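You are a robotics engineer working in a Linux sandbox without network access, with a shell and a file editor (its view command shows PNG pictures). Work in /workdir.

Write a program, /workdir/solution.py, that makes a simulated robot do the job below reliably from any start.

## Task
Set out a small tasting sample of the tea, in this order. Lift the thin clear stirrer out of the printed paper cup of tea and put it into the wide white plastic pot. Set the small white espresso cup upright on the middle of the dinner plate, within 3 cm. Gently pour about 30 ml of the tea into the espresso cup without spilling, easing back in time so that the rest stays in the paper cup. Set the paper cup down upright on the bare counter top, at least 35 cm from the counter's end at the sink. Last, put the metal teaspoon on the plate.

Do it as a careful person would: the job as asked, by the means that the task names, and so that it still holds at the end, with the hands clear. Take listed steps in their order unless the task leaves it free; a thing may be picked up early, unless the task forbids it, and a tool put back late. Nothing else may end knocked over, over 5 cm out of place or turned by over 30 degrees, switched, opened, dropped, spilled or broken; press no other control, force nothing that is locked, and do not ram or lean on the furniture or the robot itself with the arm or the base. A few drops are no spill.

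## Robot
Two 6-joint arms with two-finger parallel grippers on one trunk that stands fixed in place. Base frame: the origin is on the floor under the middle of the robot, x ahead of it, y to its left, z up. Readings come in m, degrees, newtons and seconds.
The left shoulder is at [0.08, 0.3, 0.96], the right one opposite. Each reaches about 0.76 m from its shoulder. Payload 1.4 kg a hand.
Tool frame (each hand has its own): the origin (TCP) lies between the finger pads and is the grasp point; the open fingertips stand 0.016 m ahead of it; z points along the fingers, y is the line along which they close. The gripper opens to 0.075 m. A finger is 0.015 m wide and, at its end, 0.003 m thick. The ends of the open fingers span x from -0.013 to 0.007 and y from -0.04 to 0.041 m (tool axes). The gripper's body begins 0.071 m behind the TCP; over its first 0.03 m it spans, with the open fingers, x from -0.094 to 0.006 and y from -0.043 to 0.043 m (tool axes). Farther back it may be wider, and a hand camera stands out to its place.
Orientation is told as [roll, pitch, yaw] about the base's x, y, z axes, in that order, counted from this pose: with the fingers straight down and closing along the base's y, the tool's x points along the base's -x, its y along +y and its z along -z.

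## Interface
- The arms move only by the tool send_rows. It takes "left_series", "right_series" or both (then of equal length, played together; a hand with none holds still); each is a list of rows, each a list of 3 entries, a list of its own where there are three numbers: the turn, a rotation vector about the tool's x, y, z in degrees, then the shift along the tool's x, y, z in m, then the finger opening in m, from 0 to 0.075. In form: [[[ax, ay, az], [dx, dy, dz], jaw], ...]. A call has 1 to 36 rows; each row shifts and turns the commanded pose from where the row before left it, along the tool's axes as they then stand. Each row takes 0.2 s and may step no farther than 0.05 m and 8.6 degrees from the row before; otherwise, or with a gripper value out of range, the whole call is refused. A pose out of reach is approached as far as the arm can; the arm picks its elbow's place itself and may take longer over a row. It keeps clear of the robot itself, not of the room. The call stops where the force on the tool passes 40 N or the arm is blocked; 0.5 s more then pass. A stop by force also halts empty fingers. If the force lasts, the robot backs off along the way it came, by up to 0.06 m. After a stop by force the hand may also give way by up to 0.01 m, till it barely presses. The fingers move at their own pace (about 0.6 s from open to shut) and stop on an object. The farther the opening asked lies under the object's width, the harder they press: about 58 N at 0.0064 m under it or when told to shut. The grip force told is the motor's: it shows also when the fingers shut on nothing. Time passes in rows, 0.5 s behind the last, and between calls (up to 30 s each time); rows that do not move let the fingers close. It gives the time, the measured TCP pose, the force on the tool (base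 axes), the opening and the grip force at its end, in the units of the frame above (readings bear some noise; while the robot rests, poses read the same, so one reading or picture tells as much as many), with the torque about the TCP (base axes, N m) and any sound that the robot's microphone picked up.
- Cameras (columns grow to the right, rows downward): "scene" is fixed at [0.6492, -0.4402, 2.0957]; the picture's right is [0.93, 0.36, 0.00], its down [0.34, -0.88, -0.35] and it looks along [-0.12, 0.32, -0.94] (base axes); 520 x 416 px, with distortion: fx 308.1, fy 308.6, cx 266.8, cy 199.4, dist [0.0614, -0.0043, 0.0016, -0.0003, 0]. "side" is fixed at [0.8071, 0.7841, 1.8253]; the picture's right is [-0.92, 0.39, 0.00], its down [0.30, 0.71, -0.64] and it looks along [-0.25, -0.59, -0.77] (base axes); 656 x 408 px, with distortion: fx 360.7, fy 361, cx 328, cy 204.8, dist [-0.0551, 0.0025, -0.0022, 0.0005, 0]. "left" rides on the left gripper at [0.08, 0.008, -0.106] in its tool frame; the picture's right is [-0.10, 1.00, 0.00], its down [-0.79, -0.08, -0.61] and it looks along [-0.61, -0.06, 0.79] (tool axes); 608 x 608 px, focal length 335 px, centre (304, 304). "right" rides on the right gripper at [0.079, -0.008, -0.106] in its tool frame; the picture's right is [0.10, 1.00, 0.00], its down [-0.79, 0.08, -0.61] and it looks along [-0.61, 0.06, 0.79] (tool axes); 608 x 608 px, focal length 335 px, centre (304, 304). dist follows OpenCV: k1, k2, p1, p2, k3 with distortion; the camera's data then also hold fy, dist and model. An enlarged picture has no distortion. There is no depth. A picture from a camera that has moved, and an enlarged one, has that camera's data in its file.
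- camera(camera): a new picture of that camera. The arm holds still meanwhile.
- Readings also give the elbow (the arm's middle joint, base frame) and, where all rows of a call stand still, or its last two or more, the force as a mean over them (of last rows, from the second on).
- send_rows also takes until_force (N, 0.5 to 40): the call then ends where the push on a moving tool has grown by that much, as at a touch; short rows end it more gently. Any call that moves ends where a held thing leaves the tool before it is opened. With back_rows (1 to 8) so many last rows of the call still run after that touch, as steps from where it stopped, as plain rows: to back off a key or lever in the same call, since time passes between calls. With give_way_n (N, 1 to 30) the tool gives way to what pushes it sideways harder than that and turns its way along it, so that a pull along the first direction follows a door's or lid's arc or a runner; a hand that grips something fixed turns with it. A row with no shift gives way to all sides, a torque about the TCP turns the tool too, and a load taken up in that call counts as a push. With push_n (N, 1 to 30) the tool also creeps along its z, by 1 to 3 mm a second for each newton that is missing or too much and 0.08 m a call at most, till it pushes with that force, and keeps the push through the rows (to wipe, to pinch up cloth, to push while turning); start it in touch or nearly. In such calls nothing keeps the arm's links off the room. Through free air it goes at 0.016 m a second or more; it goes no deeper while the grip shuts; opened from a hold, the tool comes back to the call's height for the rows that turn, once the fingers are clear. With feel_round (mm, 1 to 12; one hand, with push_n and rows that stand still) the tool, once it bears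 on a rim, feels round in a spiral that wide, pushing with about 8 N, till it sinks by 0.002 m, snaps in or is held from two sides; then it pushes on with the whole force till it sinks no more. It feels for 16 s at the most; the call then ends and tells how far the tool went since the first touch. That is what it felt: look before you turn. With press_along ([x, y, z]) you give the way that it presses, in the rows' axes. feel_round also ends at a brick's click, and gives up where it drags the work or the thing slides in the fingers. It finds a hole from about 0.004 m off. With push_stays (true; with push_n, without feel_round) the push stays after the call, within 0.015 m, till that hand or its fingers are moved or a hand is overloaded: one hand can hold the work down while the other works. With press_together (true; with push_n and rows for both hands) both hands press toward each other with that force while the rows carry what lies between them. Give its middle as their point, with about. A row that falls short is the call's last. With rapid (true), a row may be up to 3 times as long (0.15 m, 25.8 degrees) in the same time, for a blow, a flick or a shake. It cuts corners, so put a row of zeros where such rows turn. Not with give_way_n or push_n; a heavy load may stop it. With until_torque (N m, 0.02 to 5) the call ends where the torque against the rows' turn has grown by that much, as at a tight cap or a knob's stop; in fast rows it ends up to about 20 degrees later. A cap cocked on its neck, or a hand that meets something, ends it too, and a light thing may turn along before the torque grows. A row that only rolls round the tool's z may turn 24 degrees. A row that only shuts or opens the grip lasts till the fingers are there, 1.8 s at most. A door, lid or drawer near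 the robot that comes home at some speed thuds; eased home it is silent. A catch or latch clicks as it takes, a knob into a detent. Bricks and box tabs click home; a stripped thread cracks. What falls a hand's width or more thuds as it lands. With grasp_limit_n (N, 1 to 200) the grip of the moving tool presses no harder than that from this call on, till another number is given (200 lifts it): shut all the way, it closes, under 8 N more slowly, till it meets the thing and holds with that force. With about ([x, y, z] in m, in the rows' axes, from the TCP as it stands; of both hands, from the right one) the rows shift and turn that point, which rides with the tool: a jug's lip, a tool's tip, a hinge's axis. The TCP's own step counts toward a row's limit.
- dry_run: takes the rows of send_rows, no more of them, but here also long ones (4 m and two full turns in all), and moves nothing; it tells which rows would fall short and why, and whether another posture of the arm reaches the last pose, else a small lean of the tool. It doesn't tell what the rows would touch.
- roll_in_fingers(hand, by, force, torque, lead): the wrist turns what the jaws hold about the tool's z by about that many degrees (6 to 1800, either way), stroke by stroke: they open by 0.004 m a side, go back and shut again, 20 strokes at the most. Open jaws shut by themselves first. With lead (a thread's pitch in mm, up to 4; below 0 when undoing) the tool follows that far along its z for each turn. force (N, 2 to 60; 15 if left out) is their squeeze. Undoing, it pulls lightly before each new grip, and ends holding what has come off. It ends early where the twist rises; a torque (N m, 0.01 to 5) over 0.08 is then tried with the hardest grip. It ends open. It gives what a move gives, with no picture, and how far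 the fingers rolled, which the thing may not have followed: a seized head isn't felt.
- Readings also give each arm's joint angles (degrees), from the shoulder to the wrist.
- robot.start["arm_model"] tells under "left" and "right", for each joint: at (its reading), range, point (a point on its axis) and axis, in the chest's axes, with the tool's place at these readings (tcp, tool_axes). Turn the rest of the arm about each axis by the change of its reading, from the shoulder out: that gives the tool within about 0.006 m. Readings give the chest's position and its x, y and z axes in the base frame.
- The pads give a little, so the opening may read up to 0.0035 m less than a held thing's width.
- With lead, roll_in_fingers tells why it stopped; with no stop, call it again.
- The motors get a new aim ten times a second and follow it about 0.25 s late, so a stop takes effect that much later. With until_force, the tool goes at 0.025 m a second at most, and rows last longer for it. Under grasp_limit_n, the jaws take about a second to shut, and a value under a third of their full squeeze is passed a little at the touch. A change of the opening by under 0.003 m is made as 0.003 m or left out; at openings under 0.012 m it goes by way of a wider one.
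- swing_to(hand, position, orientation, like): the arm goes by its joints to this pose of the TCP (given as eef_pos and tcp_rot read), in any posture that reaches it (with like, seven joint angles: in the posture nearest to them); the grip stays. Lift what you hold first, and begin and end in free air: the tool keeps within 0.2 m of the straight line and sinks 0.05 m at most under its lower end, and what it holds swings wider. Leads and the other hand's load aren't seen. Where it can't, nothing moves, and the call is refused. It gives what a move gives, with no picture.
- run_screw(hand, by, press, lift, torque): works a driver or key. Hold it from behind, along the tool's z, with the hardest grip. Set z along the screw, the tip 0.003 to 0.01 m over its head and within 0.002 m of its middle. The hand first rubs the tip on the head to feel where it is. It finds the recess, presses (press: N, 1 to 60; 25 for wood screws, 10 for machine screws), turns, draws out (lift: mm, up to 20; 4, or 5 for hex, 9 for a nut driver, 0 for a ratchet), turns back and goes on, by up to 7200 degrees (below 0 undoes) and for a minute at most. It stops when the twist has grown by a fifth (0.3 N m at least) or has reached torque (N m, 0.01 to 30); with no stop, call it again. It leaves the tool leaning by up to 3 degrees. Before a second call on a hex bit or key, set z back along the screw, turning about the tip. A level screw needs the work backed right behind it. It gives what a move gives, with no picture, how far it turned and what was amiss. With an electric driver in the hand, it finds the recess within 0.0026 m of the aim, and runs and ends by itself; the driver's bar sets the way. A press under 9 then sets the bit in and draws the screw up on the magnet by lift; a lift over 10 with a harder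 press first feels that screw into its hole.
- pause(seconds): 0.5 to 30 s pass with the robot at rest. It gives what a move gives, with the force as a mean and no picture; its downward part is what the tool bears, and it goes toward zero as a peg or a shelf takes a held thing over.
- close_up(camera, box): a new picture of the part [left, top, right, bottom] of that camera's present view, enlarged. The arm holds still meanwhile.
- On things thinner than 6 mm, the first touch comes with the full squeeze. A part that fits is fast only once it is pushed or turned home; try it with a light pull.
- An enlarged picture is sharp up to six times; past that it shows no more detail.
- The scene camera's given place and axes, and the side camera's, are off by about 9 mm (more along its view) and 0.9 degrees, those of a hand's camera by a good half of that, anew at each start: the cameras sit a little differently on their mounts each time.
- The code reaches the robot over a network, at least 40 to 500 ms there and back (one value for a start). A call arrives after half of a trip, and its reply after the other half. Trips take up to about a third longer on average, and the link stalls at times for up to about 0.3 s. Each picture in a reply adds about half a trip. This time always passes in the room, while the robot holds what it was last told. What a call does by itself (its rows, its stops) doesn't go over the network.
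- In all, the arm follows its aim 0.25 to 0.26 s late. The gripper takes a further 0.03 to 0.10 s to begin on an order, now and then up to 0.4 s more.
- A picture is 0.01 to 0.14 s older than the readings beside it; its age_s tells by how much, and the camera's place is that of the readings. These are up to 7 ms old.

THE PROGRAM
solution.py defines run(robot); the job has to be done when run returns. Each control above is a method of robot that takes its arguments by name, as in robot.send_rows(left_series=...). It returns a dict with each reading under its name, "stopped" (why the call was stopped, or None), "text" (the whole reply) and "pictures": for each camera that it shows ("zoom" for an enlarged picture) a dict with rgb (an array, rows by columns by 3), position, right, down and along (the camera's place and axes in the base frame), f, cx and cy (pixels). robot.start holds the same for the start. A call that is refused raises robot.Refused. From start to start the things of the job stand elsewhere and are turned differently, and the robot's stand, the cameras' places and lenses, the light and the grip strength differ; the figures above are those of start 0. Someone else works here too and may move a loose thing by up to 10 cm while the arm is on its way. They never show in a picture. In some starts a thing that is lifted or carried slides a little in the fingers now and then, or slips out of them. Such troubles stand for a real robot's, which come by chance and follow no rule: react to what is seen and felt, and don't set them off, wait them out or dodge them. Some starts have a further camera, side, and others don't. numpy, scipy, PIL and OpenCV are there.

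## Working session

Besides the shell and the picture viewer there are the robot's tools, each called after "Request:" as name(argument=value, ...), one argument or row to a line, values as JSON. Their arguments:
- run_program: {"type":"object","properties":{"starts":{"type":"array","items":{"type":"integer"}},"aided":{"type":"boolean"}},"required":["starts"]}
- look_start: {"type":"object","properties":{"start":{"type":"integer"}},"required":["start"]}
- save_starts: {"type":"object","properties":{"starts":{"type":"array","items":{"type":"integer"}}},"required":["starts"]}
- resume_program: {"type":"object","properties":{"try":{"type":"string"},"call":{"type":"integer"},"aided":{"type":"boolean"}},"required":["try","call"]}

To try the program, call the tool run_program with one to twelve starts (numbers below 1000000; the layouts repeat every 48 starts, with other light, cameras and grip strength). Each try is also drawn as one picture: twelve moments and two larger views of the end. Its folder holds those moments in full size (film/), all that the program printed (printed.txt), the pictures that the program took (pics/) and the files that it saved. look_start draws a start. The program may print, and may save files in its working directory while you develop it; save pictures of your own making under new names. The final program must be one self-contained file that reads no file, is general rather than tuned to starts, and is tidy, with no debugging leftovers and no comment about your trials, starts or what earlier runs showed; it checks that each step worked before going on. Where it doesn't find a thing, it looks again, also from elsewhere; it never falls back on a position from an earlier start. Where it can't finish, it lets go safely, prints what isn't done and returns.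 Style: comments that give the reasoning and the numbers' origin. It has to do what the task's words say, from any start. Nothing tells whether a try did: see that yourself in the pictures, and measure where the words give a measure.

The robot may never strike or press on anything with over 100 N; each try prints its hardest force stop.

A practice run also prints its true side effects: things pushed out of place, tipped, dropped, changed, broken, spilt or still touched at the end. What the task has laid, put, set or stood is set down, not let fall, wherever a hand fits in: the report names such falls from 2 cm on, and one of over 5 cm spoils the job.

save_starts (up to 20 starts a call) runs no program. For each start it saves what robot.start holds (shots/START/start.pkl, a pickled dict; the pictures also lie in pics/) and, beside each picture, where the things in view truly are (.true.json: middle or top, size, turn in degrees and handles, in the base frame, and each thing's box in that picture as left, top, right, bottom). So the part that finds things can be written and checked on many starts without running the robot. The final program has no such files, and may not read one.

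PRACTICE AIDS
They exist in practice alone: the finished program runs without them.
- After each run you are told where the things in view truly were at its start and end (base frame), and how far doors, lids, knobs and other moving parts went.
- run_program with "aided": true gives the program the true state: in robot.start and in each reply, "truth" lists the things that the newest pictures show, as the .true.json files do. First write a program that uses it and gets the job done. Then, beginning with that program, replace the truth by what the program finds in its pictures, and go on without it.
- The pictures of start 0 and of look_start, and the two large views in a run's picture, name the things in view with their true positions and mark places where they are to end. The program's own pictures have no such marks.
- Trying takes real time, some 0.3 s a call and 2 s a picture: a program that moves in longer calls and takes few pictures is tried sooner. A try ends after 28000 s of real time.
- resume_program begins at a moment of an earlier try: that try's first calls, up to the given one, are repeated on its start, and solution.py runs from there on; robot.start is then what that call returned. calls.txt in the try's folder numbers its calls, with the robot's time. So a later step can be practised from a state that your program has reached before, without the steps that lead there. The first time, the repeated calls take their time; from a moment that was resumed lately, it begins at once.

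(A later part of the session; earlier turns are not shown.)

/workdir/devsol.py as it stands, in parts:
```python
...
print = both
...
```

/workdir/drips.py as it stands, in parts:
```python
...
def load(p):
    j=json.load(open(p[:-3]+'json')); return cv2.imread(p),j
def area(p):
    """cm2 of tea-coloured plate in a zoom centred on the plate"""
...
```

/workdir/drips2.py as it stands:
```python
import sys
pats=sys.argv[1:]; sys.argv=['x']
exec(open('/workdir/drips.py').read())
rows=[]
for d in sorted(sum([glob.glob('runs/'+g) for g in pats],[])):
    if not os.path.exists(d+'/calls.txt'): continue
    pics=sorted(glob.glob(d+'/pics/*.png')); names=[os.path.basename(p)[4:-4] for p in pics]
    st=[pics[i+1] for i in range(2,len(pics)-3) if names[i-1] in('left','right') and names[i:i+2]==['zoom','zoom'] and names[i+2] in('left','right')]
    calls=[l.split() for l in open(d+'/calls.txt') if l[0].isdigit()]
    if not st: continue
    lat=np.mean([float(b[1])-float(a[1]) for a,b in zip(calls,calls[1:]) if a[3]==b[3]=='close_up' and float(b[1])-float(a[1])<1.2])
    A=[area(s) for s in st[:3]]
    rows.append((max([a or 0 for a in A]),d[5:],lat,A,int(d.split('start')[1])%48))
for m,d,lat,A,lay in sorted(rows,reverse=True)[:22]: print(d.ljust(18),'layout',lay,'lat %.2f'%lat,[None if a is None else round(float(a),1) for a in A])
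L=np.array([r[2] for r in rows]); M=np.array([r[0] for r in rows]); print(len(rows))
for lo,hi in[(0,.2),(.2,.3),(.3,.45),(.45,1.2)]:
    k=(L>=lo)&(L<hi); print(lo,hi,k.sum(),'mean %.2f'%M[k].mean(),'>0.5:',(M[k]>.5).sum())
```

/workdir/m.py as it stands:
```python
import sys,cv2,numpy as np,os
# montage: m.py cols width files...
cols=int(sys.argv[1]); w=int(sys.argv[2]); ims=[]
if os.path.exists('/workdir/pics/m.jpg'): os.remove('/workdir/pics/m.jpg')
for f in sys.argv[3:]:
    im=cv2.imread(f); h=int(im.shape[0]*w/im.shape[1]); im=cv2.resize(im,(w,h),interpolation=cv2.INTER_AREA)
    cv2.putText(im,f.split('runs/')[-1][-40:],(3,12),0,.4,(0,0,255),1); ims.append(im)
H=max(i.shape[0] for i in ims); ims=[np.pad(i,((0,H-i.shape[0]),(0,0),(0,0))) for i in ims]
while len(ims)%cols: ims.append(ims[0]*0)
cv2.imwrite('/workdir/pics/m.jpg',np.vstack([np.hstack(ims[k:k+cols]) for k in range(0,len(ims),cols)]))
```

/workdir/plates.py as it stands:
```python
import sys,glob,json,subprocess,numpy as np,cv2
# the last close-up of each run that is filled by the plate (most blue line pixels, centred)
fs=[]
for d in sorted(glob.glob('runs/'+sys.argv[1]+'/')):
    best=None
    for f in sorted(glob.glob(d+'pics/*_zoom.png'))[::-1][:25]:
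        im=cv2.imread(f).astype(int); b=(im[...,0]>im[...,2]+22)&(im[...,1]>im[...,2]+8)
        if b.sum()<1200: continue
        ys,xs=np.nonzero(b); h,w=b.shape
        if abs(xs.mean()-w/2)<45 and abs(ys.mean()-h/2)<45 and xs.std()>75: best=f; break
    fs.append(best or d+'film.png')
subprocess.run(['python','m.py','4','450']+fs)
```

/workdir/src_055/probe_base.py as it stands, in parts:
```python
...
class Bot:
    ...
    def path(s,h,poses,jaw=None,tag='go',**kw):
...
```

Request:
resume_program(
  try="063_start6039",
  call=118,
)

```text
start 6039: the program ran to its end; ended at 204 s after 29 calls; force stops 0; side effects: none; picture: runs/066_start6039/film.png
truly, at the start (base frame, m): drink stirrer middle [0.559, -0.505, 0.907], turned -92.0 degrees; deli pot middle [0.512, -0.626, 0.881], turned 67.0 degrees; espresso cup middle [0.439, -0.245, 0.878], turned 175.0 degrees; dinner plate middle [0.683, -0.2, 0.862], turned 137.0 degrees; paper cup middle [0.55, -0.498, 0.894], turned -90.0 degrees; cooled counter top top [0.71, 0.55, 0.85], turned -90.0 degrees; teaspoon middle [0.35, -0.593, 0.857], turned -125.0 degrees; ham pack middle [0.43, 0.15, 0.855], turned -90.0 degrees; cooled counter defrost button middle [0.322, -0.541, 0.678], slid to -0.0 (shut 0.0, open 0.004); cooled counter standby button middle [0.322, -0.541, 0.663], slid to -0.0 (shut 0.0, open 0.004); mince portion middle [0.66, 0.27, 0.889], turned 56.0 degrees; mince portion middle [0.66, 0.37, 0.889], turned 67.0 degrees; mince portion middle [0.66, 0.47, 0.889], turned -174.0 degrees; prep board middle [0.71, 0.37, 0.859], turned -88.0 degrees; mince portion middle [0.76, 0.37, 0.889], turned -101.0 degrees; mince portion middle [0.76, 0.47, 0.889], turned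 175.0 degrees
truly, at the end (base frame, m): drink stirrer middle [0.574, -0.614, 0.891], turned -2.0 degrees; deli pot middle [0.577, -0.6, 0.881], turned 68.0 degrees; espresso cup middle [0.676, -0.199, 0.883], turned -177.0 degrees; dinner plate middle [0.683, -0.2, 0.862], turned 137.0 degrees; paper cup middle [0.636, 0.016, 0.894], turned -39.0 degrees; cooled counter top top [0.71, 0.55, 0.85], turned -90.0 degrees; teaspoon middle [0.35, -0.593, 0.857], turned -125.0 degrees
truly, parts that move: cooled counter defrost button slides from 0 (shut) to 4 (open) mm: -0 at the start, -0 to -0 on the way, -0 at the end; cooled counter standby button slides from 0 (shut) to 4 (open) mm: -0 at the start, -0 to -0 on the way, -0 at the end; burger press ram slides from 0 (shut) to 97 (open) mm: -0 at the start, -0 to -0 on the way, -0 at the end; burger press lever turns from 0 (shut) to 92 (open) degrees: -0 at the start, -0 to -0 on the way, -0 at the end
tilt 62.18411872559833
before 70.12069728312412 after 61.01840150094121 61.01840150094121
```

```bash
cd /workdir && cp final_060.py solution.py; d=$(ls -d runs/065_* | tail -1); echo $d; cat $d/printed.txt; p=$(ls $d/pics/*zoom.png | tail -1); python - $p <<'E'
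import sys; p=sys.argv[1]; sys.argv=['x']
exec(open('/workdir/drips.py').read()); print(p, area(p))
E
python m.py 2 500 $p runs/062_start20513/pics/140_zoom.png
```

```text
ls: cannot access 'runs/065_*': No such file or directory
cat: /printed.txt: No such file or directory
ls: cannot access '/pics/*zoom.png': No such file or directory
Traceback (most recent call last):
  File "<stdin>", line 1, in <module>
IndexError: list index out of range
```

View /workdir/pics/m.jpg

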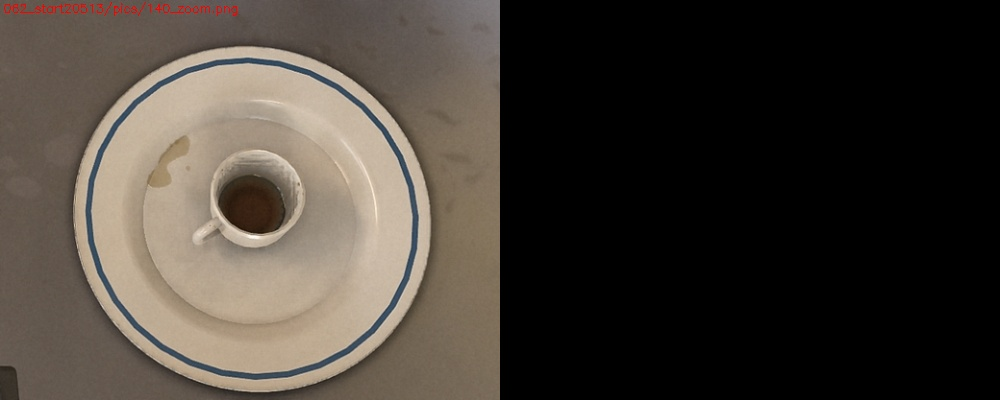

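```bash
cd /workdir && cmp solution.py final_060.py && echo same; d=runs/066_start6039; p=$(ls $d/pics/*zoom.png | tail -1); python - $p <<'E'
import sys; p=sys.argv[1]; sys.argv=['x']
exec(open('/workdir/drips.py').read()); print(p, area(p))
E
python m.py 2 500 $p runs/062_start20513/pics/140_zoom.png
```

```text
same
runs/066_start6039/pics/175_zoom.png 8.562091281051812
```

View /workdir/pics/m.jpg

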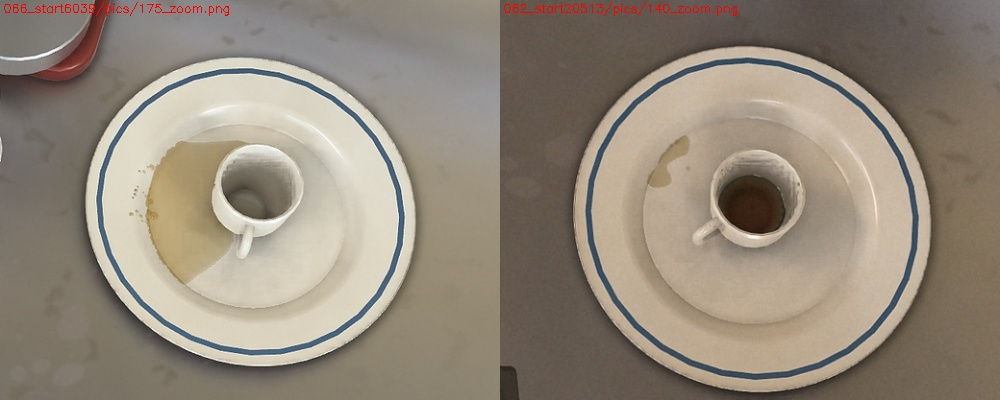

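Request:
run_program(
  starts=[201178,848078,324882,321524,130342,696938,43520,638580,105207,170633,76749],
)

```text
start 201178: the program ran to its end; ended at 301 s after 184 calls; force stops 0; side effects: none; picture: runs/067_start201178/film.png
truly, at the start (base frame, m): drink stirrer middle [0.559, -0.505, 0.907], turned -92.0 degrees; deli pot middle [0.712, -0.535, 0.881], turned -131.0 degrees; espresso cup middle [0.386, -0.253, 0.878], turned -18.0 degrees; dinner plate middle [0.709, -0.224, 0.862], turned -85.0 degrees; paper cup middle [0.55, -0.498, 0.894], turned -90.0 degrees; cooled counter top top [0.71, 0.55, 0.85], turned -90.0 degrees; teaspoon middle [0.398, -0.554, 0.857], turned -30.0 degrees; ham pack middle [0.43, 0.15, 0.855], turned -90.0 degrees; cooled counter defrost button middle [0.322, -0.541, 0.678], slid to -0.0 (shut 0.0, open 0.004); cooled counter standby button middle [0.322, -0.541, 0.663], slid to -0.0 (shut 0.0, open 0.004); mince portion middle [0.66, 0.27, 0.889], turned 56.0 degrees; mince portion middle [0.66, 0.37, 0.889], turned 67.0 degrees; mince portion middle [0.66, 0.47, 0.889], turned -174.0 degrees; prep board middle [0.71, 0.37, 0.859], turned -88.0 degrees; mince portion middle [0.76, 0.37, 0.889], turned -101.0 degrees; mince portion middle [0.76, 0.47, 0.889], turned 175.0 degrees
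truly, at the end (base frame, m): drink stirrer middle [0.706, -0.547, 0.891], turned -19.0 degrees; deli pot middle [0.712, -0.535, 0.881], turned -131.0 degrees; espresso cup middle [0.72, -0.228, 0.883], turned -17.0 degrees; dinner plate middle [0.709, -0.224, 0.862], turned -85.0 degrees; paper cup middle [0.54, -0.069, 0.894], turned -44.0 degrees; cooled counter top top [0.71, 0.55, 0.85], turned -90.0 degrees; teaspoon middle [0.691, -0.163, 0.873], turned 19.0 degrees
truly, parts that move: cooled counter defrost button slides from 0 (shut) to 4 (open) mm: -0 at the start, -0 to -0 on the way, -0 at the end; cooled counter standby button slides from 0 (shut) to 4 (open) mm: -0 at the start, -0 to -0 on the way, -0 at the end; burger press ram slides from 0 (shut) to 97 (open) mm: -0 at the start, -0 to -0 on the way, -0 at the end; burger press lever turns from 0 (shut) to 92 (open) degrees: -0 at the start, -0 to -0 on the way, -0 at the end; condenser panel turns from 0 (shut) to 95 (open) degrees: 0 at the start, 0 to 0 on the way, 0 at the end
All done; the sample reads 30 ml.

start 848078: the program ran to its end; ended at 278 s after 181 calls; force stops 0; side effects: none; picture: runs/067_start848078/film.png
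truly, at the start (base frame, m): drink stirrer middle [0.559, -0.505, 0.907], turned -92.0 degrees; deli pot middle [0.584, -0.628, 0.881], turned -180.0 degrees; espresso cup middle [0.471, -0.233, 0.878], turned -39.0 degrees; dinner plate middle [0.716, -0.234, 0.862], turned 158.0 degrees; paper cup middle [0.55, -0.498, 0.894], turned -90.0 degrees; cooled counter top top [0.71, 0.55, 0.85], turned -90.0 degrees; teaspoon middle [0.433, -0.5, 0.857], turned 44.0 degrees; ham pack middle [0.43, 0.15, 0.855], turned -90.0 degrees; cooled counter defrost button middle [0.322, -0.541, 0.678], slid to -0.0 (shut 0.0, open 0.004); cooled counter standby button middle [0.322, -0.541, 0.663], slid to -0.0 (shut 0.0, open 0.004); mince portion middle [0.66, 0.27, 0.889], turned 56.0 degrees; mince portion middle [0.66, 0.37, 0.889], turned 67.0 degrees; mince portion middle [0.66, 0.47, 0.889], turned -174.0 degrees; prep board middle [0.71, 0.37, 0.859], turned -88.0 degrees; mince portion middle [0.76, 0.37, 0.889], turned -101.0 degrees; mince portion middle [0.76, 0.47, 0.889], turned 175.0 degrees
truly, at the end (base frame, m): drink stirrer middle [0.578, -0.64, 0.89], turned -25.0 degrees; deli pot middle [0.584, -0.628, 0.881], turned -180.0 degrees; espresso cup middle [0.731, -0.241, 0.883], turned -24.0 degrees; dinner plate middle [0.716, -0.234, 0.862], turned 158.0 degrees; paper cup middle [0.57, -0.079, 0.894], turned -46.0 degrees; cooled counter top top [0.71, 0.55, 0.85], turned -90.0 degrees; teaspoon middle [0.695, -0.175, 0.869], turned 46.0 degrees
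truly, parts that move: cooled counter defrost button slides from 0 (shut) to 4 (open) mm: -0 at the start, -0 to -0 on the way, -0 at the end; cooled counter standby button slides from 0 (shut) to 4 (open) mm: -0 at the start, -0 to -0 on the way, -0 at the end; burger press ram slides from 0 (shut) to 97 (open) mm: -0 at the start, -0 to -0 on the way, -0 at the end; burger press lever turns from 0 (shut) to 92 (open) degrees: -0 at the start, -0 to -0 on the way, -0 at the end; condenser panel turns from 0 (shut) to 95 (open) degrees: 0 at the start, 0 to 0 on the way, 0 at the end
All done; the sample reads 30 ml.

start 324882: the program ran to its end; ended at 333 s after 180 calls; force stops 0; side effects: none; picture: runs/067_start324882/film.png
truly, at the start (base frame, m): drink stirrer middle [0.559, -0.405, 0.907], turned -92.0 degrees; deli pot middle [0.709, -0.494, 0.881], turned -69.0 degrees; espresso cup middle [0.447, -0.266, 0.878], turned -107.0 degrees; dinner plate middle [0.64, -0.21, 0.862], turned 173.0 degrees; paper cup middle [0.55, -0.398, 0.894], turned -90.0 degrees; cooled counter top top [0.71, 0.65, 0.85], turned -90.0 degrees; teaspoon middle [0.421, -0.534, 0.857], turned 103.0 degrees; ham pack middle [0.43, 0.25, 0.855], turned -90.0 degrees; mince portion middle [0.66, 0.37, 0.889], turned 56.0 degrees; cooled counter defrost button middle [0.322, -0.441, 0.678], slid to -0.0 (shut 0.0, open 0.004); cooled counter standby button middle [0.322, -0.441, 0.663], slid to -0.0 (shut 0.0, open 0.004); mince portion middle [0.66, 0.47, 0.889], turned 67.0 degrees; prep board middle [0.71, 0.47, 0.859], turned -88.0 degrees; mince portion middle [0.66, 0.57, 0.889], turned -174.0 degrees; mince portion middle [0.76, 0.47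, 0.889], turned -101.0 degrees; deep steel pan middle [0.592, -0.818, 0.94], turned -1.0 degrees
truly, at the end (base frame, m): drink stirrer middle [0.713, -0.481, 0.892], turned -103.0 degrees; deli pot middle [0.709, -0.494, 0.881], turned -69.0 degrees; espresso cup middle [0.632, -0.215, 0.883], turned -147.0 degrees; dinner plate middle [0.64, -0.21, 0.862], turned 173.0 degrees; paper cup middle [0.496, -0.021, 0.894], turned -47.0 degrees; cooled counter top top [0.71, 0.65, 0.85], turned -90.0 degrees; teaspoon middle [0.653, -0.275, 0.873], turned -172.0 degrees
truly, parts that move: cooled counter defrost button slides from 0 (shut) to 4 (open) mm: -0 at the start, -0 to -0 on the way, -0 at the end; cooled counter standby button slides from 0 (shut) to 4 (open) mm: -0 at the start, -0 to -0 on the way, -0 at the end; burger press ram slides from 0 (shut) to 97 (open) mm: -0 at the start, -0 to -0 on the way, -0 at the end; burger press lever turns from 0 (shut) to 92 (open) degrees: -0 at the start, -0 to -0 on the way, -0 at the end
All done; the sample reads 30 ml.

start 321524: the program ran to its end; ended at 280 s after 181 calls; force stops 0; side effects: none; picture: runs/067_start321524/film.png
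truly, at the start (base frame, m): deli pot middle [0.717, -0.422, 0.881], turned -104.0 degrees; espresso cup middle [0.429, -0.103, 0.878], turned 67.0 degrees; dinner plate middle [0.707, -0.165, 0.862], turned -163.0 degrees; paper cup middle [0.55, -0.398, 0.894], turned -90.0 degrees; cooled counter top top [0.71, 0.65, 0.85], turned -90.0 degrees; teaspoon middle [0.369, -0.454, 0.857], turned -3.0 degrees; ham pack middle [0.43, 0.25, 0.855], turned -90.0 degrees; cooled counter defrost button middle [0.322, -0.441, 0.678], slid to -0.0 (shut 0.0, open 0.004); mince portion middle [0.66, 0.37, 0.889], turned 56.0 degrees; cooled counter standby button middle [0.322, -0.441, 0.663], slid to -0.0 (shut 0.0, open 0.004); mince portion middle [0.66, 0.47, 0.889], turned 67.0 degrees; prep board middle [0.71, 0.47, 0.859], turned -88.0 degrees; mince portion middle [0.66, 0.57, 0.889], turned -174.0 degrees; mince portion middle [0.76, 0.47, 0.889], turned -101.0 degrees; deep steel pan middle [0.592, -0.818, 0.94], turned -1.0 degrees
truly, at the end (base frame, m): drink stirrer middle [0.713, -0.435, 0.89], turned 168.0 degrees; deli pot middle [0.717, -0.422, 0.881], turned -104.0 degrees; espresso cup middle [0.718, -0.163, 0.883], turned 36.0 degrees; dinner plate middle [0.707, -0.165, 0.862], turned -163.0 degrees; paper cup middle [0.523, -0.027, 0.894], turned -43.0 degrees; cooled counter top top [0.71, 0.65, 0.85], turned -90.0 degrees; teaspoon middle [0.669, -0.11, 0.874], turned 40.0 degrees
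truly, parts that move: cooled counter defrost button slides from 0 (shut) to 4 (open) mm: -0 at the start, -0 to -0 on the way, -0 at the end; cooled counter standby button slides from 0 (shut) to 4 (open) mm: -0 at the start, -0 to -0 on the way, -0 at the end; burger press ram slides from 0 (shut) to 97 (open) mm: -0 at the start, -0 to -0 on the way, -0 at the end; burger press lever turns from 0 (shut) to 92 (open) degrees: -0 at the start, -0 to -0 on the way, -0 at the end; condenser panel turns from 0 (shut) to 95 (open) degrees: 0 at the start, 0 to 0 on the way, 0 at the end
All done; the sample reads 30 ml.

start 130342: the program ran to its end; ended at 264 s after 179 calls; force stops 0; side effects: none; picture: runs/067_start130342/film.png
truly, at the start (base frame, m): deli pot middle [0.657, -0.658, 0.881], turned -95.0 degrees; espresso cup middle [0.406, -0.259, 0.878], turned -6.0 degrees; dinner plate middle [0.702, -0.286, 0.862], turned 9.0 degrees; paper cup middle [0.55, -0.498, 0.894], turned -90.0 degrees; cooled counter top top [0.71, 0.55, 0.85], turned -90.0 degrees; teaspoon middle [0.384, -0.572, 0.857], turned -6.0 degrees; ham pack middle [0.43, 0.15, 0.855], turned -90.0 degrees; cooled counter defrost button middle [0.322, -0.541, 0.678], slid to -0.0 (shut 0.0, open 0.004); mince portion middle [0.66, 0.27, 0.889], turned 56.0 degrees; cooled counter standby button middle [0.322, -0.541, 0.663], slid to -0.0 (shut 0.0, open 0.004); mince portion middle [0.66, 0.37, 0.889], turned 67.0 degrees; mince portion middle [0.66, 0.47, 0.889], turned -174.0 degrees; prep board middle [0.71, 0.37, 0.859], turned -88.0 degrees; mince portion middle [0.76, 0.37, 0.889], turned -101.0 degrees; mince portion middle [0.76, 0.47, 0.889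], turned 175.0 degrees
truly, at the end (base frame, m): drink stirrer middle [0.658, -0.645, 0.89], turned -6.0 degrees; deli pot middle [0.657, -0.658, 0.881], turned -95.0 degrees; espresso cup middle [0.715, -0.289, 0.883], turned -12.0 degrees; dinner plate middle [0.702, -0.286, 0.862], turned 9.0 degrees; paper cup middle [0.57, -0.101, 0.894], turned -48.0 degrees; cooled counter top top [0.71, 0.55, 0.85], turned -90.0 degrees; teaspoon middle [0.691, -0.223, 0.873], turned 15.0 degrees
truly, parts that move: cooled counter defrost button slides from 0 (shut) to 4 (open) mm: -0 at the start, -0 to -0 on the way, -0 at the end; cooled counter standby button slides from 0 (shut) to 4 (open) mm: -0 at the start, -0 to -0 on the way, -0 at the end; burger press ram slides from 0 (shut) to 97 (open) mm: -0 at the start, -0 to -0 on the way, -0 at the end; burger press lever turns from 0 (shut) to 92 (open) degrees: -0 at the start, -0 to -0 on the way, -0 at the end
All done; the sample reads 29 ml.

start 696938: the program ran to its end; ended at 317 s after 183 calls; force stops 0; side effects: none; picture: runs/067_start696938/film.png
truly, at the start (base frame, m): drink stirrer middle [0.559, -0.505, 0.907], turned -92.0 degrees; deli pot middle [0.685, -0.589, 0.881], turned -156.0 degrees; espresso cup middle [0.474, -0.31, 0.878], turned 100.0 degrees; dinner plate middle [0.649, -0.318, 0.862], turned -89.0 degrees; paper cup middle [0.55, -0.498, 0.894], turned -90.0 degrees; cooled counter top top [0.71, 0.55, 0.85], turned -90.0 degrees; teaspoon middle [0.452, -0.477, 0.857], turned 99.0 degrees; ham pack middle [0.43, 0.15, 0.855], turned -90.0 degrees; cooled counter defrost button middle [0.322, -0.541, 0.678], slid to -0.0 (shut 0.0,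 open 0.004); mince portion middle [0.66, 0.27, 0.889], turned 56.0 degrees; cooled counter standby button middle [0.322, -0.541, 0.663], slid to -0.0 (shut 0.0, open 0.004); mince portion middle [0.66, 0.37, 0.889], turned 67.0 degrees; mince portion middle [0.66, 0.47, 0.889], turned -174.0 degrees; prep board middle [0.71, 0.37, 0.859], turned -88.0 degrees; mince portion middle [0.76, 0.37, 0.889], turned -101.0 degrees; mince portion middle [0.76, 0.47, 0.889], turned 175.0 degrees
truly, at the end (base frame, m): drink stirrer middle [0.692, -0.577, 0.89], turned -24.0 degrees; deli pot middle [0.685, -0.589, 0.881], turned -156.0 degrees; espresso cup middle [0.643, -0.311, 0.883], turned 161.0 degrees; dinner plate middle [0.649, -0.318, 0.862], turned -89.0 degrees; paper cup middle [0.596, -0.104, 0.894], turned -52.0 degrees; cooled counter top top [0.71, 0.55, 0.85], turned -90.0 degrees; teaspoon middle [0.642, -0.372, 0.868], turned 157.0 degrees
truly, parts that move: cooled counter defrost button slides from 0 (shut) to 4 (open) mm: -0 at the start, -0 to -0 on the way, -0 at the end; cooled counter standby button slides from 0 (shut) to 4 (open) mm: -0 at the start, -0 to -0 on the way, -0 at the end; burger press ram slides from 0 (shut) to 97 (open) mm: -0 at the start, -0 to -0 on the way, -0 at the end; burger press lever turns from 0 (shut) to 92 (open) degrees: -0 at the start, -0 to -0 on the way, -0 at the end; condenser panel turns from 0 (shut) to 95 (open) degrees: 0 at the start, 0 to 0 on the way, 0 at the end
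All done; the sample reads 33 ml.

start 43520: the program ran to its end; ended at 321 s after 183 calls; force stops 0; side effects: none; picture: runs/067_start43520/film.png
truly, at the start (base frame, m): drink stirrer middle [0.559, -0.105, 0.907], turned -92.0 degrees; deli pot middle [0.732, -0.218, 0.881], turned 6.0 degrees; espresso cup middle [0.448, 0.127, 0.878], turned -103.0 degrees; dinner plate middle [0.755, 0.166, 0.862], turned 25.0 degrees; paper cup middle [0.55, -0.098, 0.894], turned -90.0 degrees; teaspoon middle [0.425, -0.201, 0.857], turned -180.0 degrees; ham pack middle [0.43, 0.55, 0.855], turned -90.0 degrees; deep steel pan middle [0.592, -0.518, 0.94], turned -1.0 degrees; burger press ram middle [0.79, 0.41, 1.058], slid to -0.0 (shut 0.0, open 0.097)
truly, at the end (base frame, m): drink stirrer middle [0.728, -0.205, 0.893], turned -88.0 degrees; deli pot middle [0.732, -0.218, 0.881], turned 6.0 degrees; espresso cup middle [0.748, 0.165, 0.883], turned -48.0 degrees; dinner plate middle [0.755, 0.166, 0.862], turned 25.0 degrees; paper cup middle [0.61, 0.359, 0.894], turned -42.0 degrees; teaspoon middle [0.728, 0.226, 0.874], turned -165.0 degrees; ham pack middle [0.43, 0.55, 0.855], turned -90.0 degrees
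truly, parts that move: burger press ram slides from 0 (shut) to 97 (open) mm: -0 at the start, -0 to -0 on the way, -0 at the end; burger press lever turns from 0 (shut) to 92 (open) degrees: -0 at the start, -0 to -0 on the way, -0 at the end
All done; the sample reads 30 ml.

start 638580: the program ran to its end; ended at 297 s after 194 calls; force stops 0; side effects: none; picture: runs/067_start638580/film.png
truly, at the start (base frame, m): drink stirrer middle [0.559, -0.405, 0.907], turned -92.0 degrees; deli pot middle [0.643, -0.548, 0.881], turned 158.0 degrees; espresso cup middle [0.346, -0.203, 0.878], turned -166.0 degrees; dinner plate middle [0.746, -0.161, 0.862], turned -20.0 degrees; paper cup middle [0.55, -0.398, 0.894], turned -90.0 degrees; cooled counter top top [0.71, 0.65, 0.85], turned -90.0 degrees; teaspoon middle [0.426, -0.402, 0.857], turned 179.0 degrees; ham pack middle [0.43, 0.25, 0.855], turned -90.0 degrees; mince portion middle [0.66, 0.37, 0.889], turned 56.0 degrees; cooled counter defrost button middle [0.322, -0.441, 0.678], slid to -0.0 (shut 0.0, open 0.004); mince portion middle [0.66, 0.47, 0.889], turned 67.0 degrees; cooled counter standby button middle [0.322, -0.441, 0.663], slid to -0.0 (shut 0.0, open 0.004); prep board middle [0.71, 0.47, 0.859], turned -88.0 degrees; mince portion middle [0.66, 0.57, 0.889], turned -174.0 degrees; mince portion middle [0.76, 0.47, 0.889], turned -101.0 degrees; deep steel pan middle [0.592, -0.818, 0.94], turned -1.0 degrees
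truly, at the end (base frame, m): drink stirrer middle [0.637, -0.56, 0.891], turned -21.0 degrees; deli pot middle [0.643, -0.548, 0.881], turned 158.0 degrees; espresso cup middle [0.731, -0.165, 0.883], turned -157.0 degrees; dinner plate middle [0.746, -0.161, 0.862], turned -20.0 degrees; paper cup middle [0.573, -0.021, 0.894], turned -49.0 degrees; cooled counter top top [0.71, 0.65, 0.85], turned -90.0 degrees; teaspoon middle [0.706, -0.111, 0.873], turned -150.0 degrees
truly, parts that move: cooled counter defrost button slides from 0 (shut) to 4 (open) mm: -0 at the start, -0 to -0 on the way, -0 at the end; cooled counter standby button slides from 0 (shut) to 4 (open) mm: -0 at the start, -0 to -0 on the way, -0 at the end; burger press ram slides from 0 (shut) to 97 (open) mm: -0 at the start, -0 to -0 on the way, -0 at the end; burger press lever turns from 0 (shut) to 92 (open) degrees: -0 at the start, -0 to -0 on the way, -0 at the end; condenser panel turns from 0 (shut) to 95 (open) degrees: 0 at the start, 0 to 0 on the way, 0 at the end
All done; the sample reads 29 ml.

start 105207: the program ran to its end; ended at 269 s after 190 calls; force stops 0; side effects: none; picture: runs/067_start105207/film.png
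truly, at the start (base frame, m): drink stirrer middle [0.559, -0.505, 0.907], turned -92.0 degrees; deli pot middle [0.512, -0.626, 0.881], turned 67.0 degrees; espresso cup middle [0.439, -0.245, 0.878], turned 175.0 degrees; dinner plate middle [0.683, -0.2, 0.862], turned 137.0 degrees; paper cup middle [0.55, -0.498, 0.894], turned -90.0 degrees; cooled counter top top [0.71, 0.55, 0.85], turned -90.0 degrees; teaspoon middle [0.35, -0.593, 0.857], turned -125.0 degrees; ham pack middle [0.43, 0.15, 0.855], turned -90.0 degrees; cooled counter defrost button middle [0.322, -0.541, 0.678], slid to -0.0 (shut 0.0, open 0.004); cooled counter standby button middle [0.322, -0.541, 0.663], slid to -0.0 (shut 0.0, open 0.004); mince portion middle [0.66, 0.27, 0.889], turned 56.0 degrees; mince portion middle [0.66, 0.37, 0.889], turned 67.0 degrees; mince portion middle [0.66, 0.47, 0.889], turned -174.0 degrees; prep board middle [0.71, 0.37, 0.859], turned -88.0 degrees; mince portion middle [0.76, 0.37, 0.889], turned -101.0 degrees; mince portion middle [0.76, 0.47, 0.889], turned 175.0 degrees
truly, at the end (base frame, m): drink stirrer middle [0.508, -0.639, 0.891], turned 178.0 degrees; deli pot middle [0.512, -0.626, 0.881], turned 67.0 degrees; espresso cup middle [0.677, -0.202, 0.883], turned -175.0 degrees; dinner plate middle [0.683, -0.2, 0.862], turned 137.0 degrees; paper cup middle [0.507, -0.044, 0.894], turned -41.0 degrees; cooled counter top top [0.71, 0.55, 0.85], turned -90.0 degrees; teaspoon middle [0.678, -0.267, 0.87], turned -33.0 degrees
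truly, parts that move: cooled counter defrost button slides from 0 (shut) to 4 (open) mm: -0 at the start, -0 to -0 on the way, -0 at the end; cooled counter standby button slides from 0 (shut) to 4 (open) mm: -0 at the start, -0 to -0 on the way, -0 at the end; burger press ram slides from 0 (shut) to 97 (open) mm: -0 at the start, -0 to -0 on the way, -0 at the end; burger press lever turns from 0 (shut) to 92 (open) degrees: -0 at the start, -0 to -0 on the way, -0 at the end
All done; the sample reads 28 ml.

start 170633: the program ran to its end; ended at 319 s after 194 calls; force stops 0; side effects: none; picture: runs/067_start170633/film.png
truly, at the start (base frame, m): drink stirrer middle [0.559, -0.505, 0.907], turned -92.0 degrees; deli pot middle [0.659, -0.545, 0.881], turned -72.0 degrees; espresso cup middle [0.473, -0.336, 0.878], turned -159.0 degrees; dinner plate middle [0.771, -0.26, 0.862], turned 104.0 degrees; paper cup middle [0.55, -0.498, 0.894], turned -90.0 degrees; cooled counter top top [0.71, 0.55, 0.85], turned -90.0 degrees; teaspoon middle [0.459, -0.591, 0.857], turned 92.0 degrees; ham pack middle [0.43, 0.15, 0.855], turned -90.0 degrees; cooled counter defrost button middle [0.322, -0.541, 0.678], slid to -0.0 (shut 0.0, open 0.004); cooled counter standby button middle [0.322, -0.541, 0.663], slid to -0.0 (shut 0.0, open 0.004); mince portion middle [0.66, 0.27, 0.889], turned 56.0 degrees; mince portion middle [0.66, 0.37, 0.889], turned 67.0 degrees; mince portion middle [0.66, 0.47, 0.889], turned -174.0 degrees; prep board middle [0.71, 0.37, 0.859], turned -88.0 degrees; mince portion middle [0.76, 0.37, 0.889], turned -101.0 degrees; mince portion middle [0.76, 0.47, 0.889], turned 175.0 degrees
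truly, at the end (base frame, m): drink stirrer middle [0.656, -0.558, 0.891], turned 173.0 degrees; deli pot middle [0.659, -0.545, 0.881], turned -73.0 degrees; espresso cup middle [0.756, -0.258, 0.883], turned -176.0 degrees; dinner plate middle [0.771, -0.26, 0.862], turned 104.0 degrees; paper cup middle [0.588, -0.116, 0.894], turned -55.0 degrees; cooled counter top top [0.71, 0.55, 0.85], turned -90.0 degrees; teaspoon middle [0.761, -0.311, 0.868], turned 152.0 degrees
truly, parts that move: cooled counter defrost button slides from 0 (shut) to 4 (open) mm: -0 at the start, -0 to -0 on the way, -0 at the end; cooled counter standby button slides from 0 (shut) to 4 (open) mm: -0 at the start, -0 to -0 on the way, -0 at the end; burger press ram slides from 0 (shut) to 97 (open) mm: -0 at the start, -0 to -0 on the way, -0 at the end; burger press lever turns from 0 (shut) to 92 (open) degrees: -0 at the start, -0 to -0 on the way, -0 at the end
All done; the sample reads 33 ml.

start 76749: the program ran to its end; ended at 264 s after 182 calls; force stops 0; side effects: none; picture: runs/067_start76749/film.png
truly, at the start (base frame, m): drink stirrer middle [0.559, -0.505, 0.907], turned -92.0 degrees; deli pot middle [0.695, -0.5, 0.881], turned 82.0 degrees; espresso cup middle [0.459, -0.341, 0.878], turned 69.0 degrees; dinner plate middle [0.667, -0.23, 0.862], turned -99.0 degrees; paper cup middle [0.55, -0.498, 0.894], turned -90.0 degrees; cooled counter top top [0.71, 0.55, 0.85], turned -90.0 degrees; teaspoon middle [0.369, -0.52, 0.857], turned -19.0 degrees; ham pack middle [0.43, 0.15, 0.855], turned -90.0 degrees; cooled counter defrost button middle [0.322, -0.541, 0.678], slid to -0.0 (shut 0.0, open 0.004); cooled counter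 standby button middle [0.322, -0.541, 0.663], slid to -0.0 (shut 0.0, open 0.004); mince portion middle [0.66, 0.27, 0.889], turned 56.0 degrees; mince portion middle [0.66, 0.37, 0.889], turned 67.0 degrees; mince portion middle [0.66, 0.47, 0.889], turned -174.0 degrees; prep board middle [0.71, 0.37, 0.859], turned -88.0 degrees; mince portion middle [0.76, 0.37, 0.889], turned -101.0 degrees; mince portion middle [0.76, 0.47, 0.889], turned 175.0 degrees
truly, at the end (base frame, m): drink stirrer middle [0.704, -0.49, 0.89], turned -47.0 degrees; deli pot middle [0.695, -0.5, 0.881], turned 82.0 degrees; espresso cup middle [0.677, -0.222, 0.883], turned 41.0 degrees; dinner plate middle [0.667, -0.23, 0.862], turned -99.0 degrees; paper cup middle [0.536, -0.058, 0.894], turned -37.0 degrees; cooled counter top top [0.71, 0.55, 0.85], turned -90.0 degrees; teaspoon middle [0.655, -0.175, 0.869], turned 35.0 degrees
truly, parts that move: cooled counter defrost button slides from 0 (shut) to 4 (open) mm: -0 at the start, -0 to -0 on the way, -0 at the end; cooled counter standby button slides from 0 (shut) to 4 (open) mm: -0 at the start, -0 to -0 on the way, -0 at the end; burger press ram slides from 0 (shut) to 97 (open) mm: -0 at the start, -0 to -0 on the way, -0 at the end; burger press lever turns from 0 (shut) to 92 (open) degrees: -0 at the start, -0 to -0 on the way, -0 at the end; condenser panel turns from 0 (shut) to 95 (open) degrees: 0 at the start, 0 to 0 on the way, 0 at the end
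All done; the sample reads 30 ml.
```

```bash
cd /workdir && cmp solution.py final_060.py && cmp solution.py runs/067_start76749/solution.py && echo same; python drips2.py '067_*' | head -6; cat runs/06[0247]_*/printed.txt | sed 's/stopped in row.*hand): //' | sort | uniq -c; python plates.py '067_*' && python -c "
import cv2
im=cv2.imread('pics/m.jpg'); cv2.imwrite('pics/plates067.jpg',cv2.resize(im,None,fx=.8,fy=.8,interpolation=cv2.INTER_AREA))"; python m.py 4 400 $(for d in runs/067_*; do ls $d/film/* | tail -1; done)
```

```text
same
067_start324882    layout 18 lat 0.66 [5.9, 5.9]
067_start76749     layout 45 lat 0.22 [1.6, 1.6]
067_start848078    layout 14 lat 0.29 [0.2, 0.2]
067_start201178    layout 10 lat 0.43 [0.0, 0.1]
067_start43520     layout 32 lat 0.40 [0.0, 0.0]
067_start105207    layout 39 lat 0.27 [0.0, 0.0]
      5 All done; the sample reads 28 ml.
     16 All done; the sample reads 29 ml.
     18 All done; the sample reads 30 ml.
      3 All done; the sample reads 31 ml.
      2 All done; the sample reads 33 ml.
      1 All done; the sample reads 35 ml.
      1 All done; the sample reads 36 ml.
      1 While trying to pour the sample: the right arm was stopped: the held thing left the tool; the commanded pose is now the measured one.
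      2 While trying to put the teaspoon on the plate: the fingers have missed the teaspoon.
      1 While trying to put the teaspoon on the plate: the teaspoon is no longer where it was.
      3 While trying to set the espresso cup on the plate: the espresso cup is no longer where it was./workdir/drips2.py:17: RuntimeWarning: Mean of empty slice.
  k=(L>=lo)&(L<hi); print(lo,hi,k.sum(),'mean %.2f'%M[k].mean(),'>0.5:',(M[k]>.5).sum())
numpy/_core/_methods.py:144: RuntimeWarning: invalid value encountered in scalar divide
  ret = ret.dtype.type(ret / rcount)
```

View /workdir/pics/plates067.jpg

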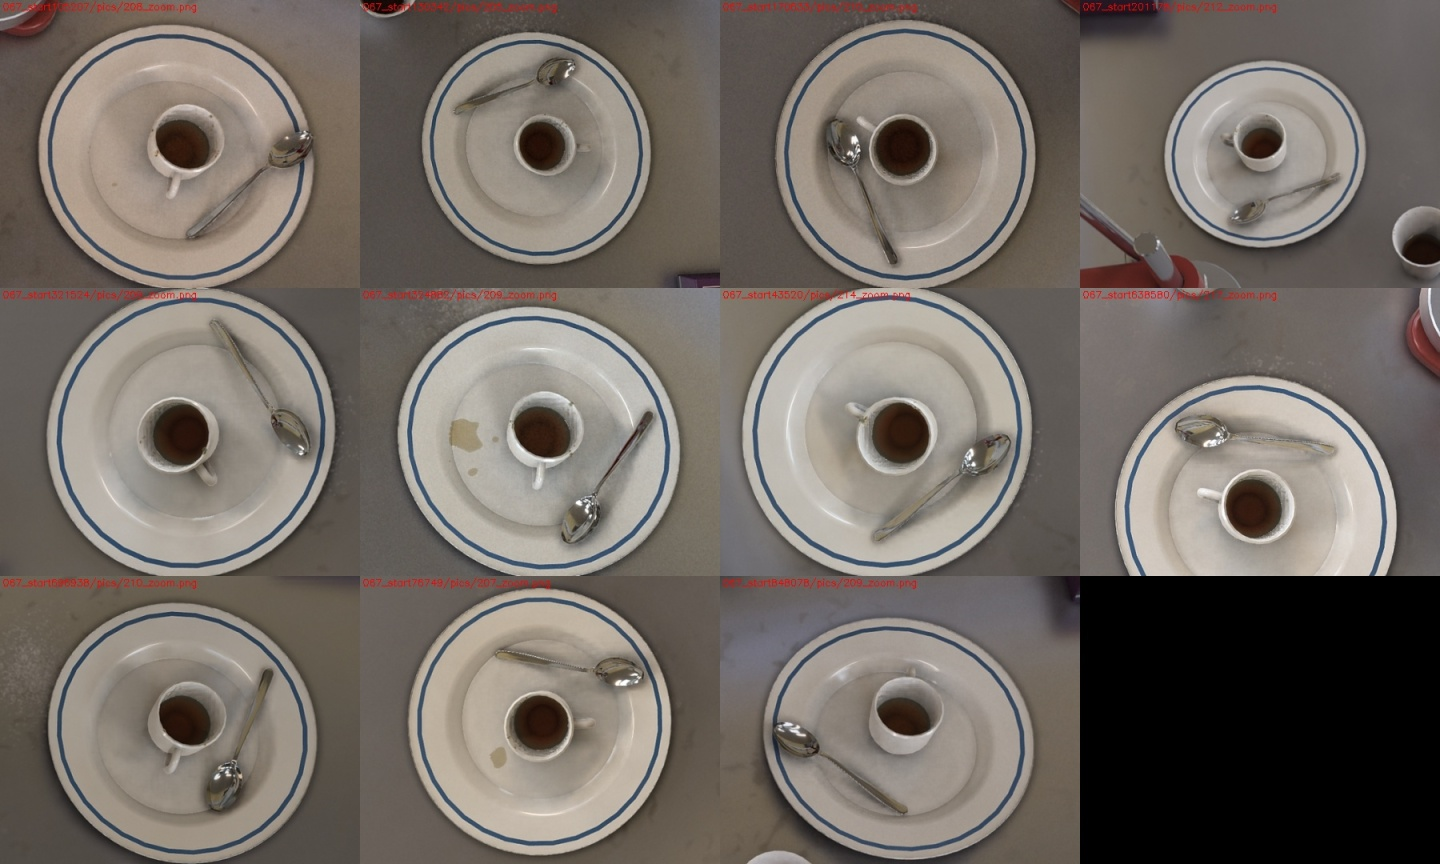

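View /workdir/pics/m.jpg

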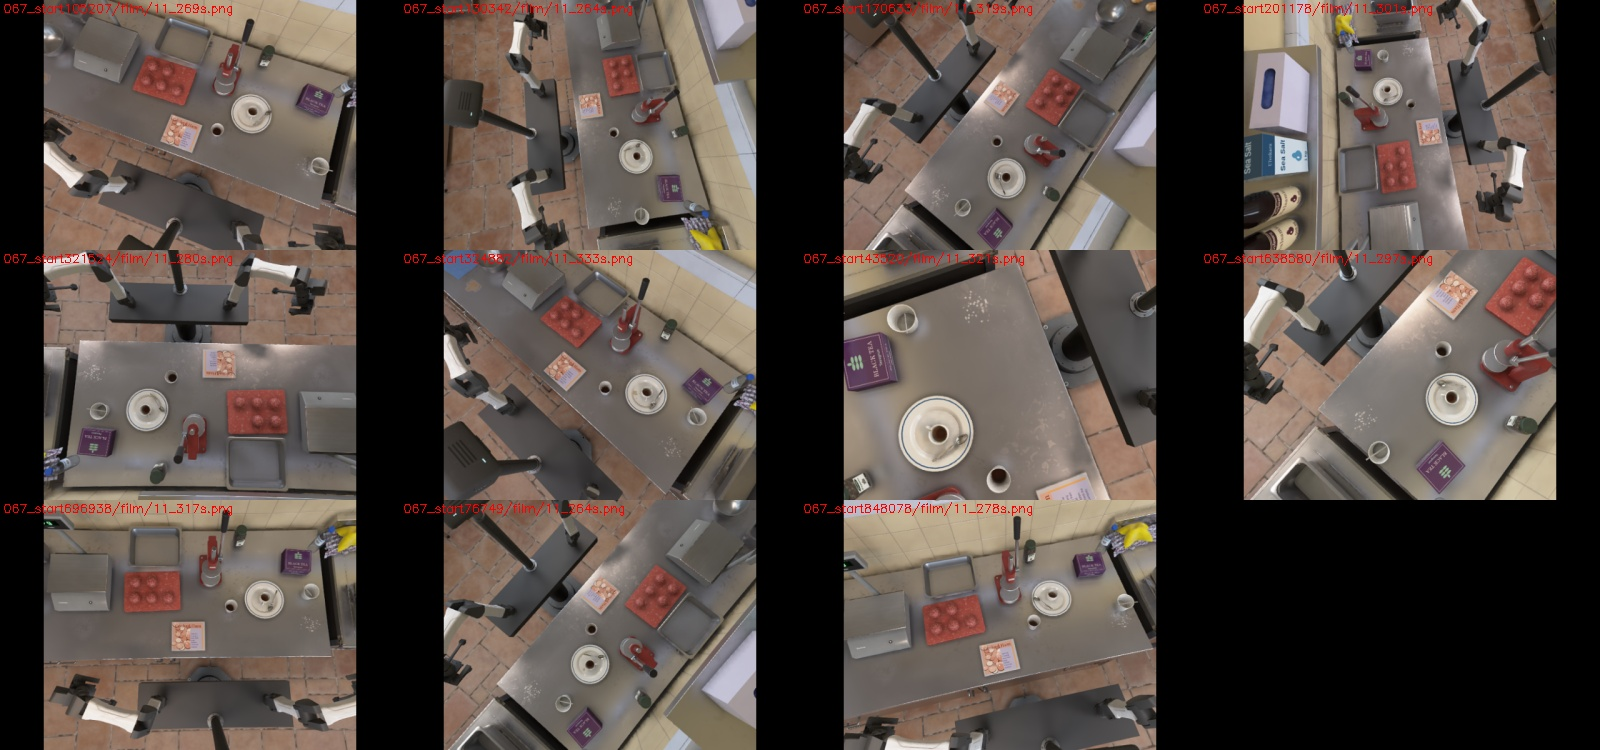

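```bash
cd /workdir && cat > drips3.py <<'E'
import sys
pats=sys.argv[1:]; sys.argv=['x']
exec(open('/workdir/drips.py').read())
from scipy.spatial.transform import Rotation as Ro
def cam(p):
    j=json.load(open(p[:-3]+'json')); j=j.get('camera',j) if not 'right' in j else j
    return np.array([j['right'],j['down'],j['along']]).T,np.array(j['position'])
rows=[]
for d in sorted(sum([glob.glob('runs/'+g) for g in pats],[])):
    pics=sorted(glob.glob(d+'/pics/*.png')); names=[os.path.basename(p)[4:-4] for p in pics]
    idx=[i for i in range(2,len(pics)-3) if names[i-1]==names[i-2] and names[i-1] in('left','right') and names[i:i+2]==['zoom','zoom'] and names[i+2] in('left','right')]
    got=None; A=[]
    for i in idx:
        (R0,p0),(R1,p1)=cam(pics[i-2]),cam(pics[i-1]); v=Ro.from_matrix(R1@R0.T).as_rotvec(degrees=True)
        if np.linalg.norm(v)<40: continue
        A.append(area(pics[i+1]) or 0)
        if got is None:
            toward=np.degrees(np.arctan2(v[1],v[0]))-90; side=names[i-1]
            look=R0@np.array([0,-.61,.79]); az=np.degrees(np.arctan2(look[1],look[0]))
            got=side,(toward-az+180)%360-180,np.degrees(np.arcsin(-look[2])),np.linalg.norm(v)
    if got: rows.append((max(A),d[5:],*got))
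for r in sorted(rows,reverse=True)[:16]: print('%.1f %s %s rel %.0f pitch %.0f turn %.0f'%r)
for side in('right','left'):
    for lo,hi in[(-180,-68),(-68,-58),(-58,0),(0,58),(58,68),(68,180)]:
        M=np.array([r[0] for r in rows if r[2]==side and lo<=r[3]<hi and r[1]!='050_start349'])
        if len(M): print(side,lo,hi,len(M),'mean %.2f'%M.mean(),'>0.5:',(M>.5).sum(),'>1.3:',(M>1.3).sum())
E
python drips3.py '046_*' '049_*' '050_*' '052_*' '053_*' '058_*' '060_*' '061_*' '062_*' '063_*' '064_*' '067_*'
```

```text
24.4 050_start349 right rel 60 pitch 29 turn 45
5.9 067_start324882 right rel -55 pitch 25 turn 46
4.0 058_start6039 right rel -58 pitch 27 turn 47
3.8 064_start31312 right rel -62 pitch 26 turn 44
3.2 062_start20513 right rel -55 pitch 32 turn 49
3.1 050_start352 right rel -61 pitch 26 turn 46
1.8 063_start6039 right rel -57 pitch 26 turn 47
1.6 067_start76749 right rel 55 pitch 28 turn 46
1.5 046_start265 right rel 71 pitch 25 turn 47
0.8 062_start48177 right rel -71 pitch 31 turn 48
0.8 060_start24076 left rel -71 pitch 21 turn 47
0.8 046_start271 right rel -54 pitch 29 turn 49
0.7 064_start13237 right rel 55 pitch 27 turn 47
0.7 062_start47592 right rel -56 pitch 28 turn 48
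0.7 064_start753696 right rel -67 pitch 28 turn 48
0.6 053_start34779 right rel -64 pitch 31 turn 49
right -180 -68 8 mean 0.10 >0.5: 1 >1.3: 0
right -68 -58 22 mean 0.40 >0.5: 4 >1.3: 2
right -58 0 17 mean 1.01 >0.5: 6 >1.3: 4
right 0 58 24 mean 0.12 >0.5: 2 >1.3: 1
right 58 68 20 mean 0.03 >0.5: 0 >1.3: 0
right 68 180 14 mean 0.16 >0.5: 1 >1.3: 1
left -180 -68 8 mean 0.15 >0.5: 1 >1.3: 0
left 68 180 5 mean 0.07 >0.5: 0 >1.3: 0
```

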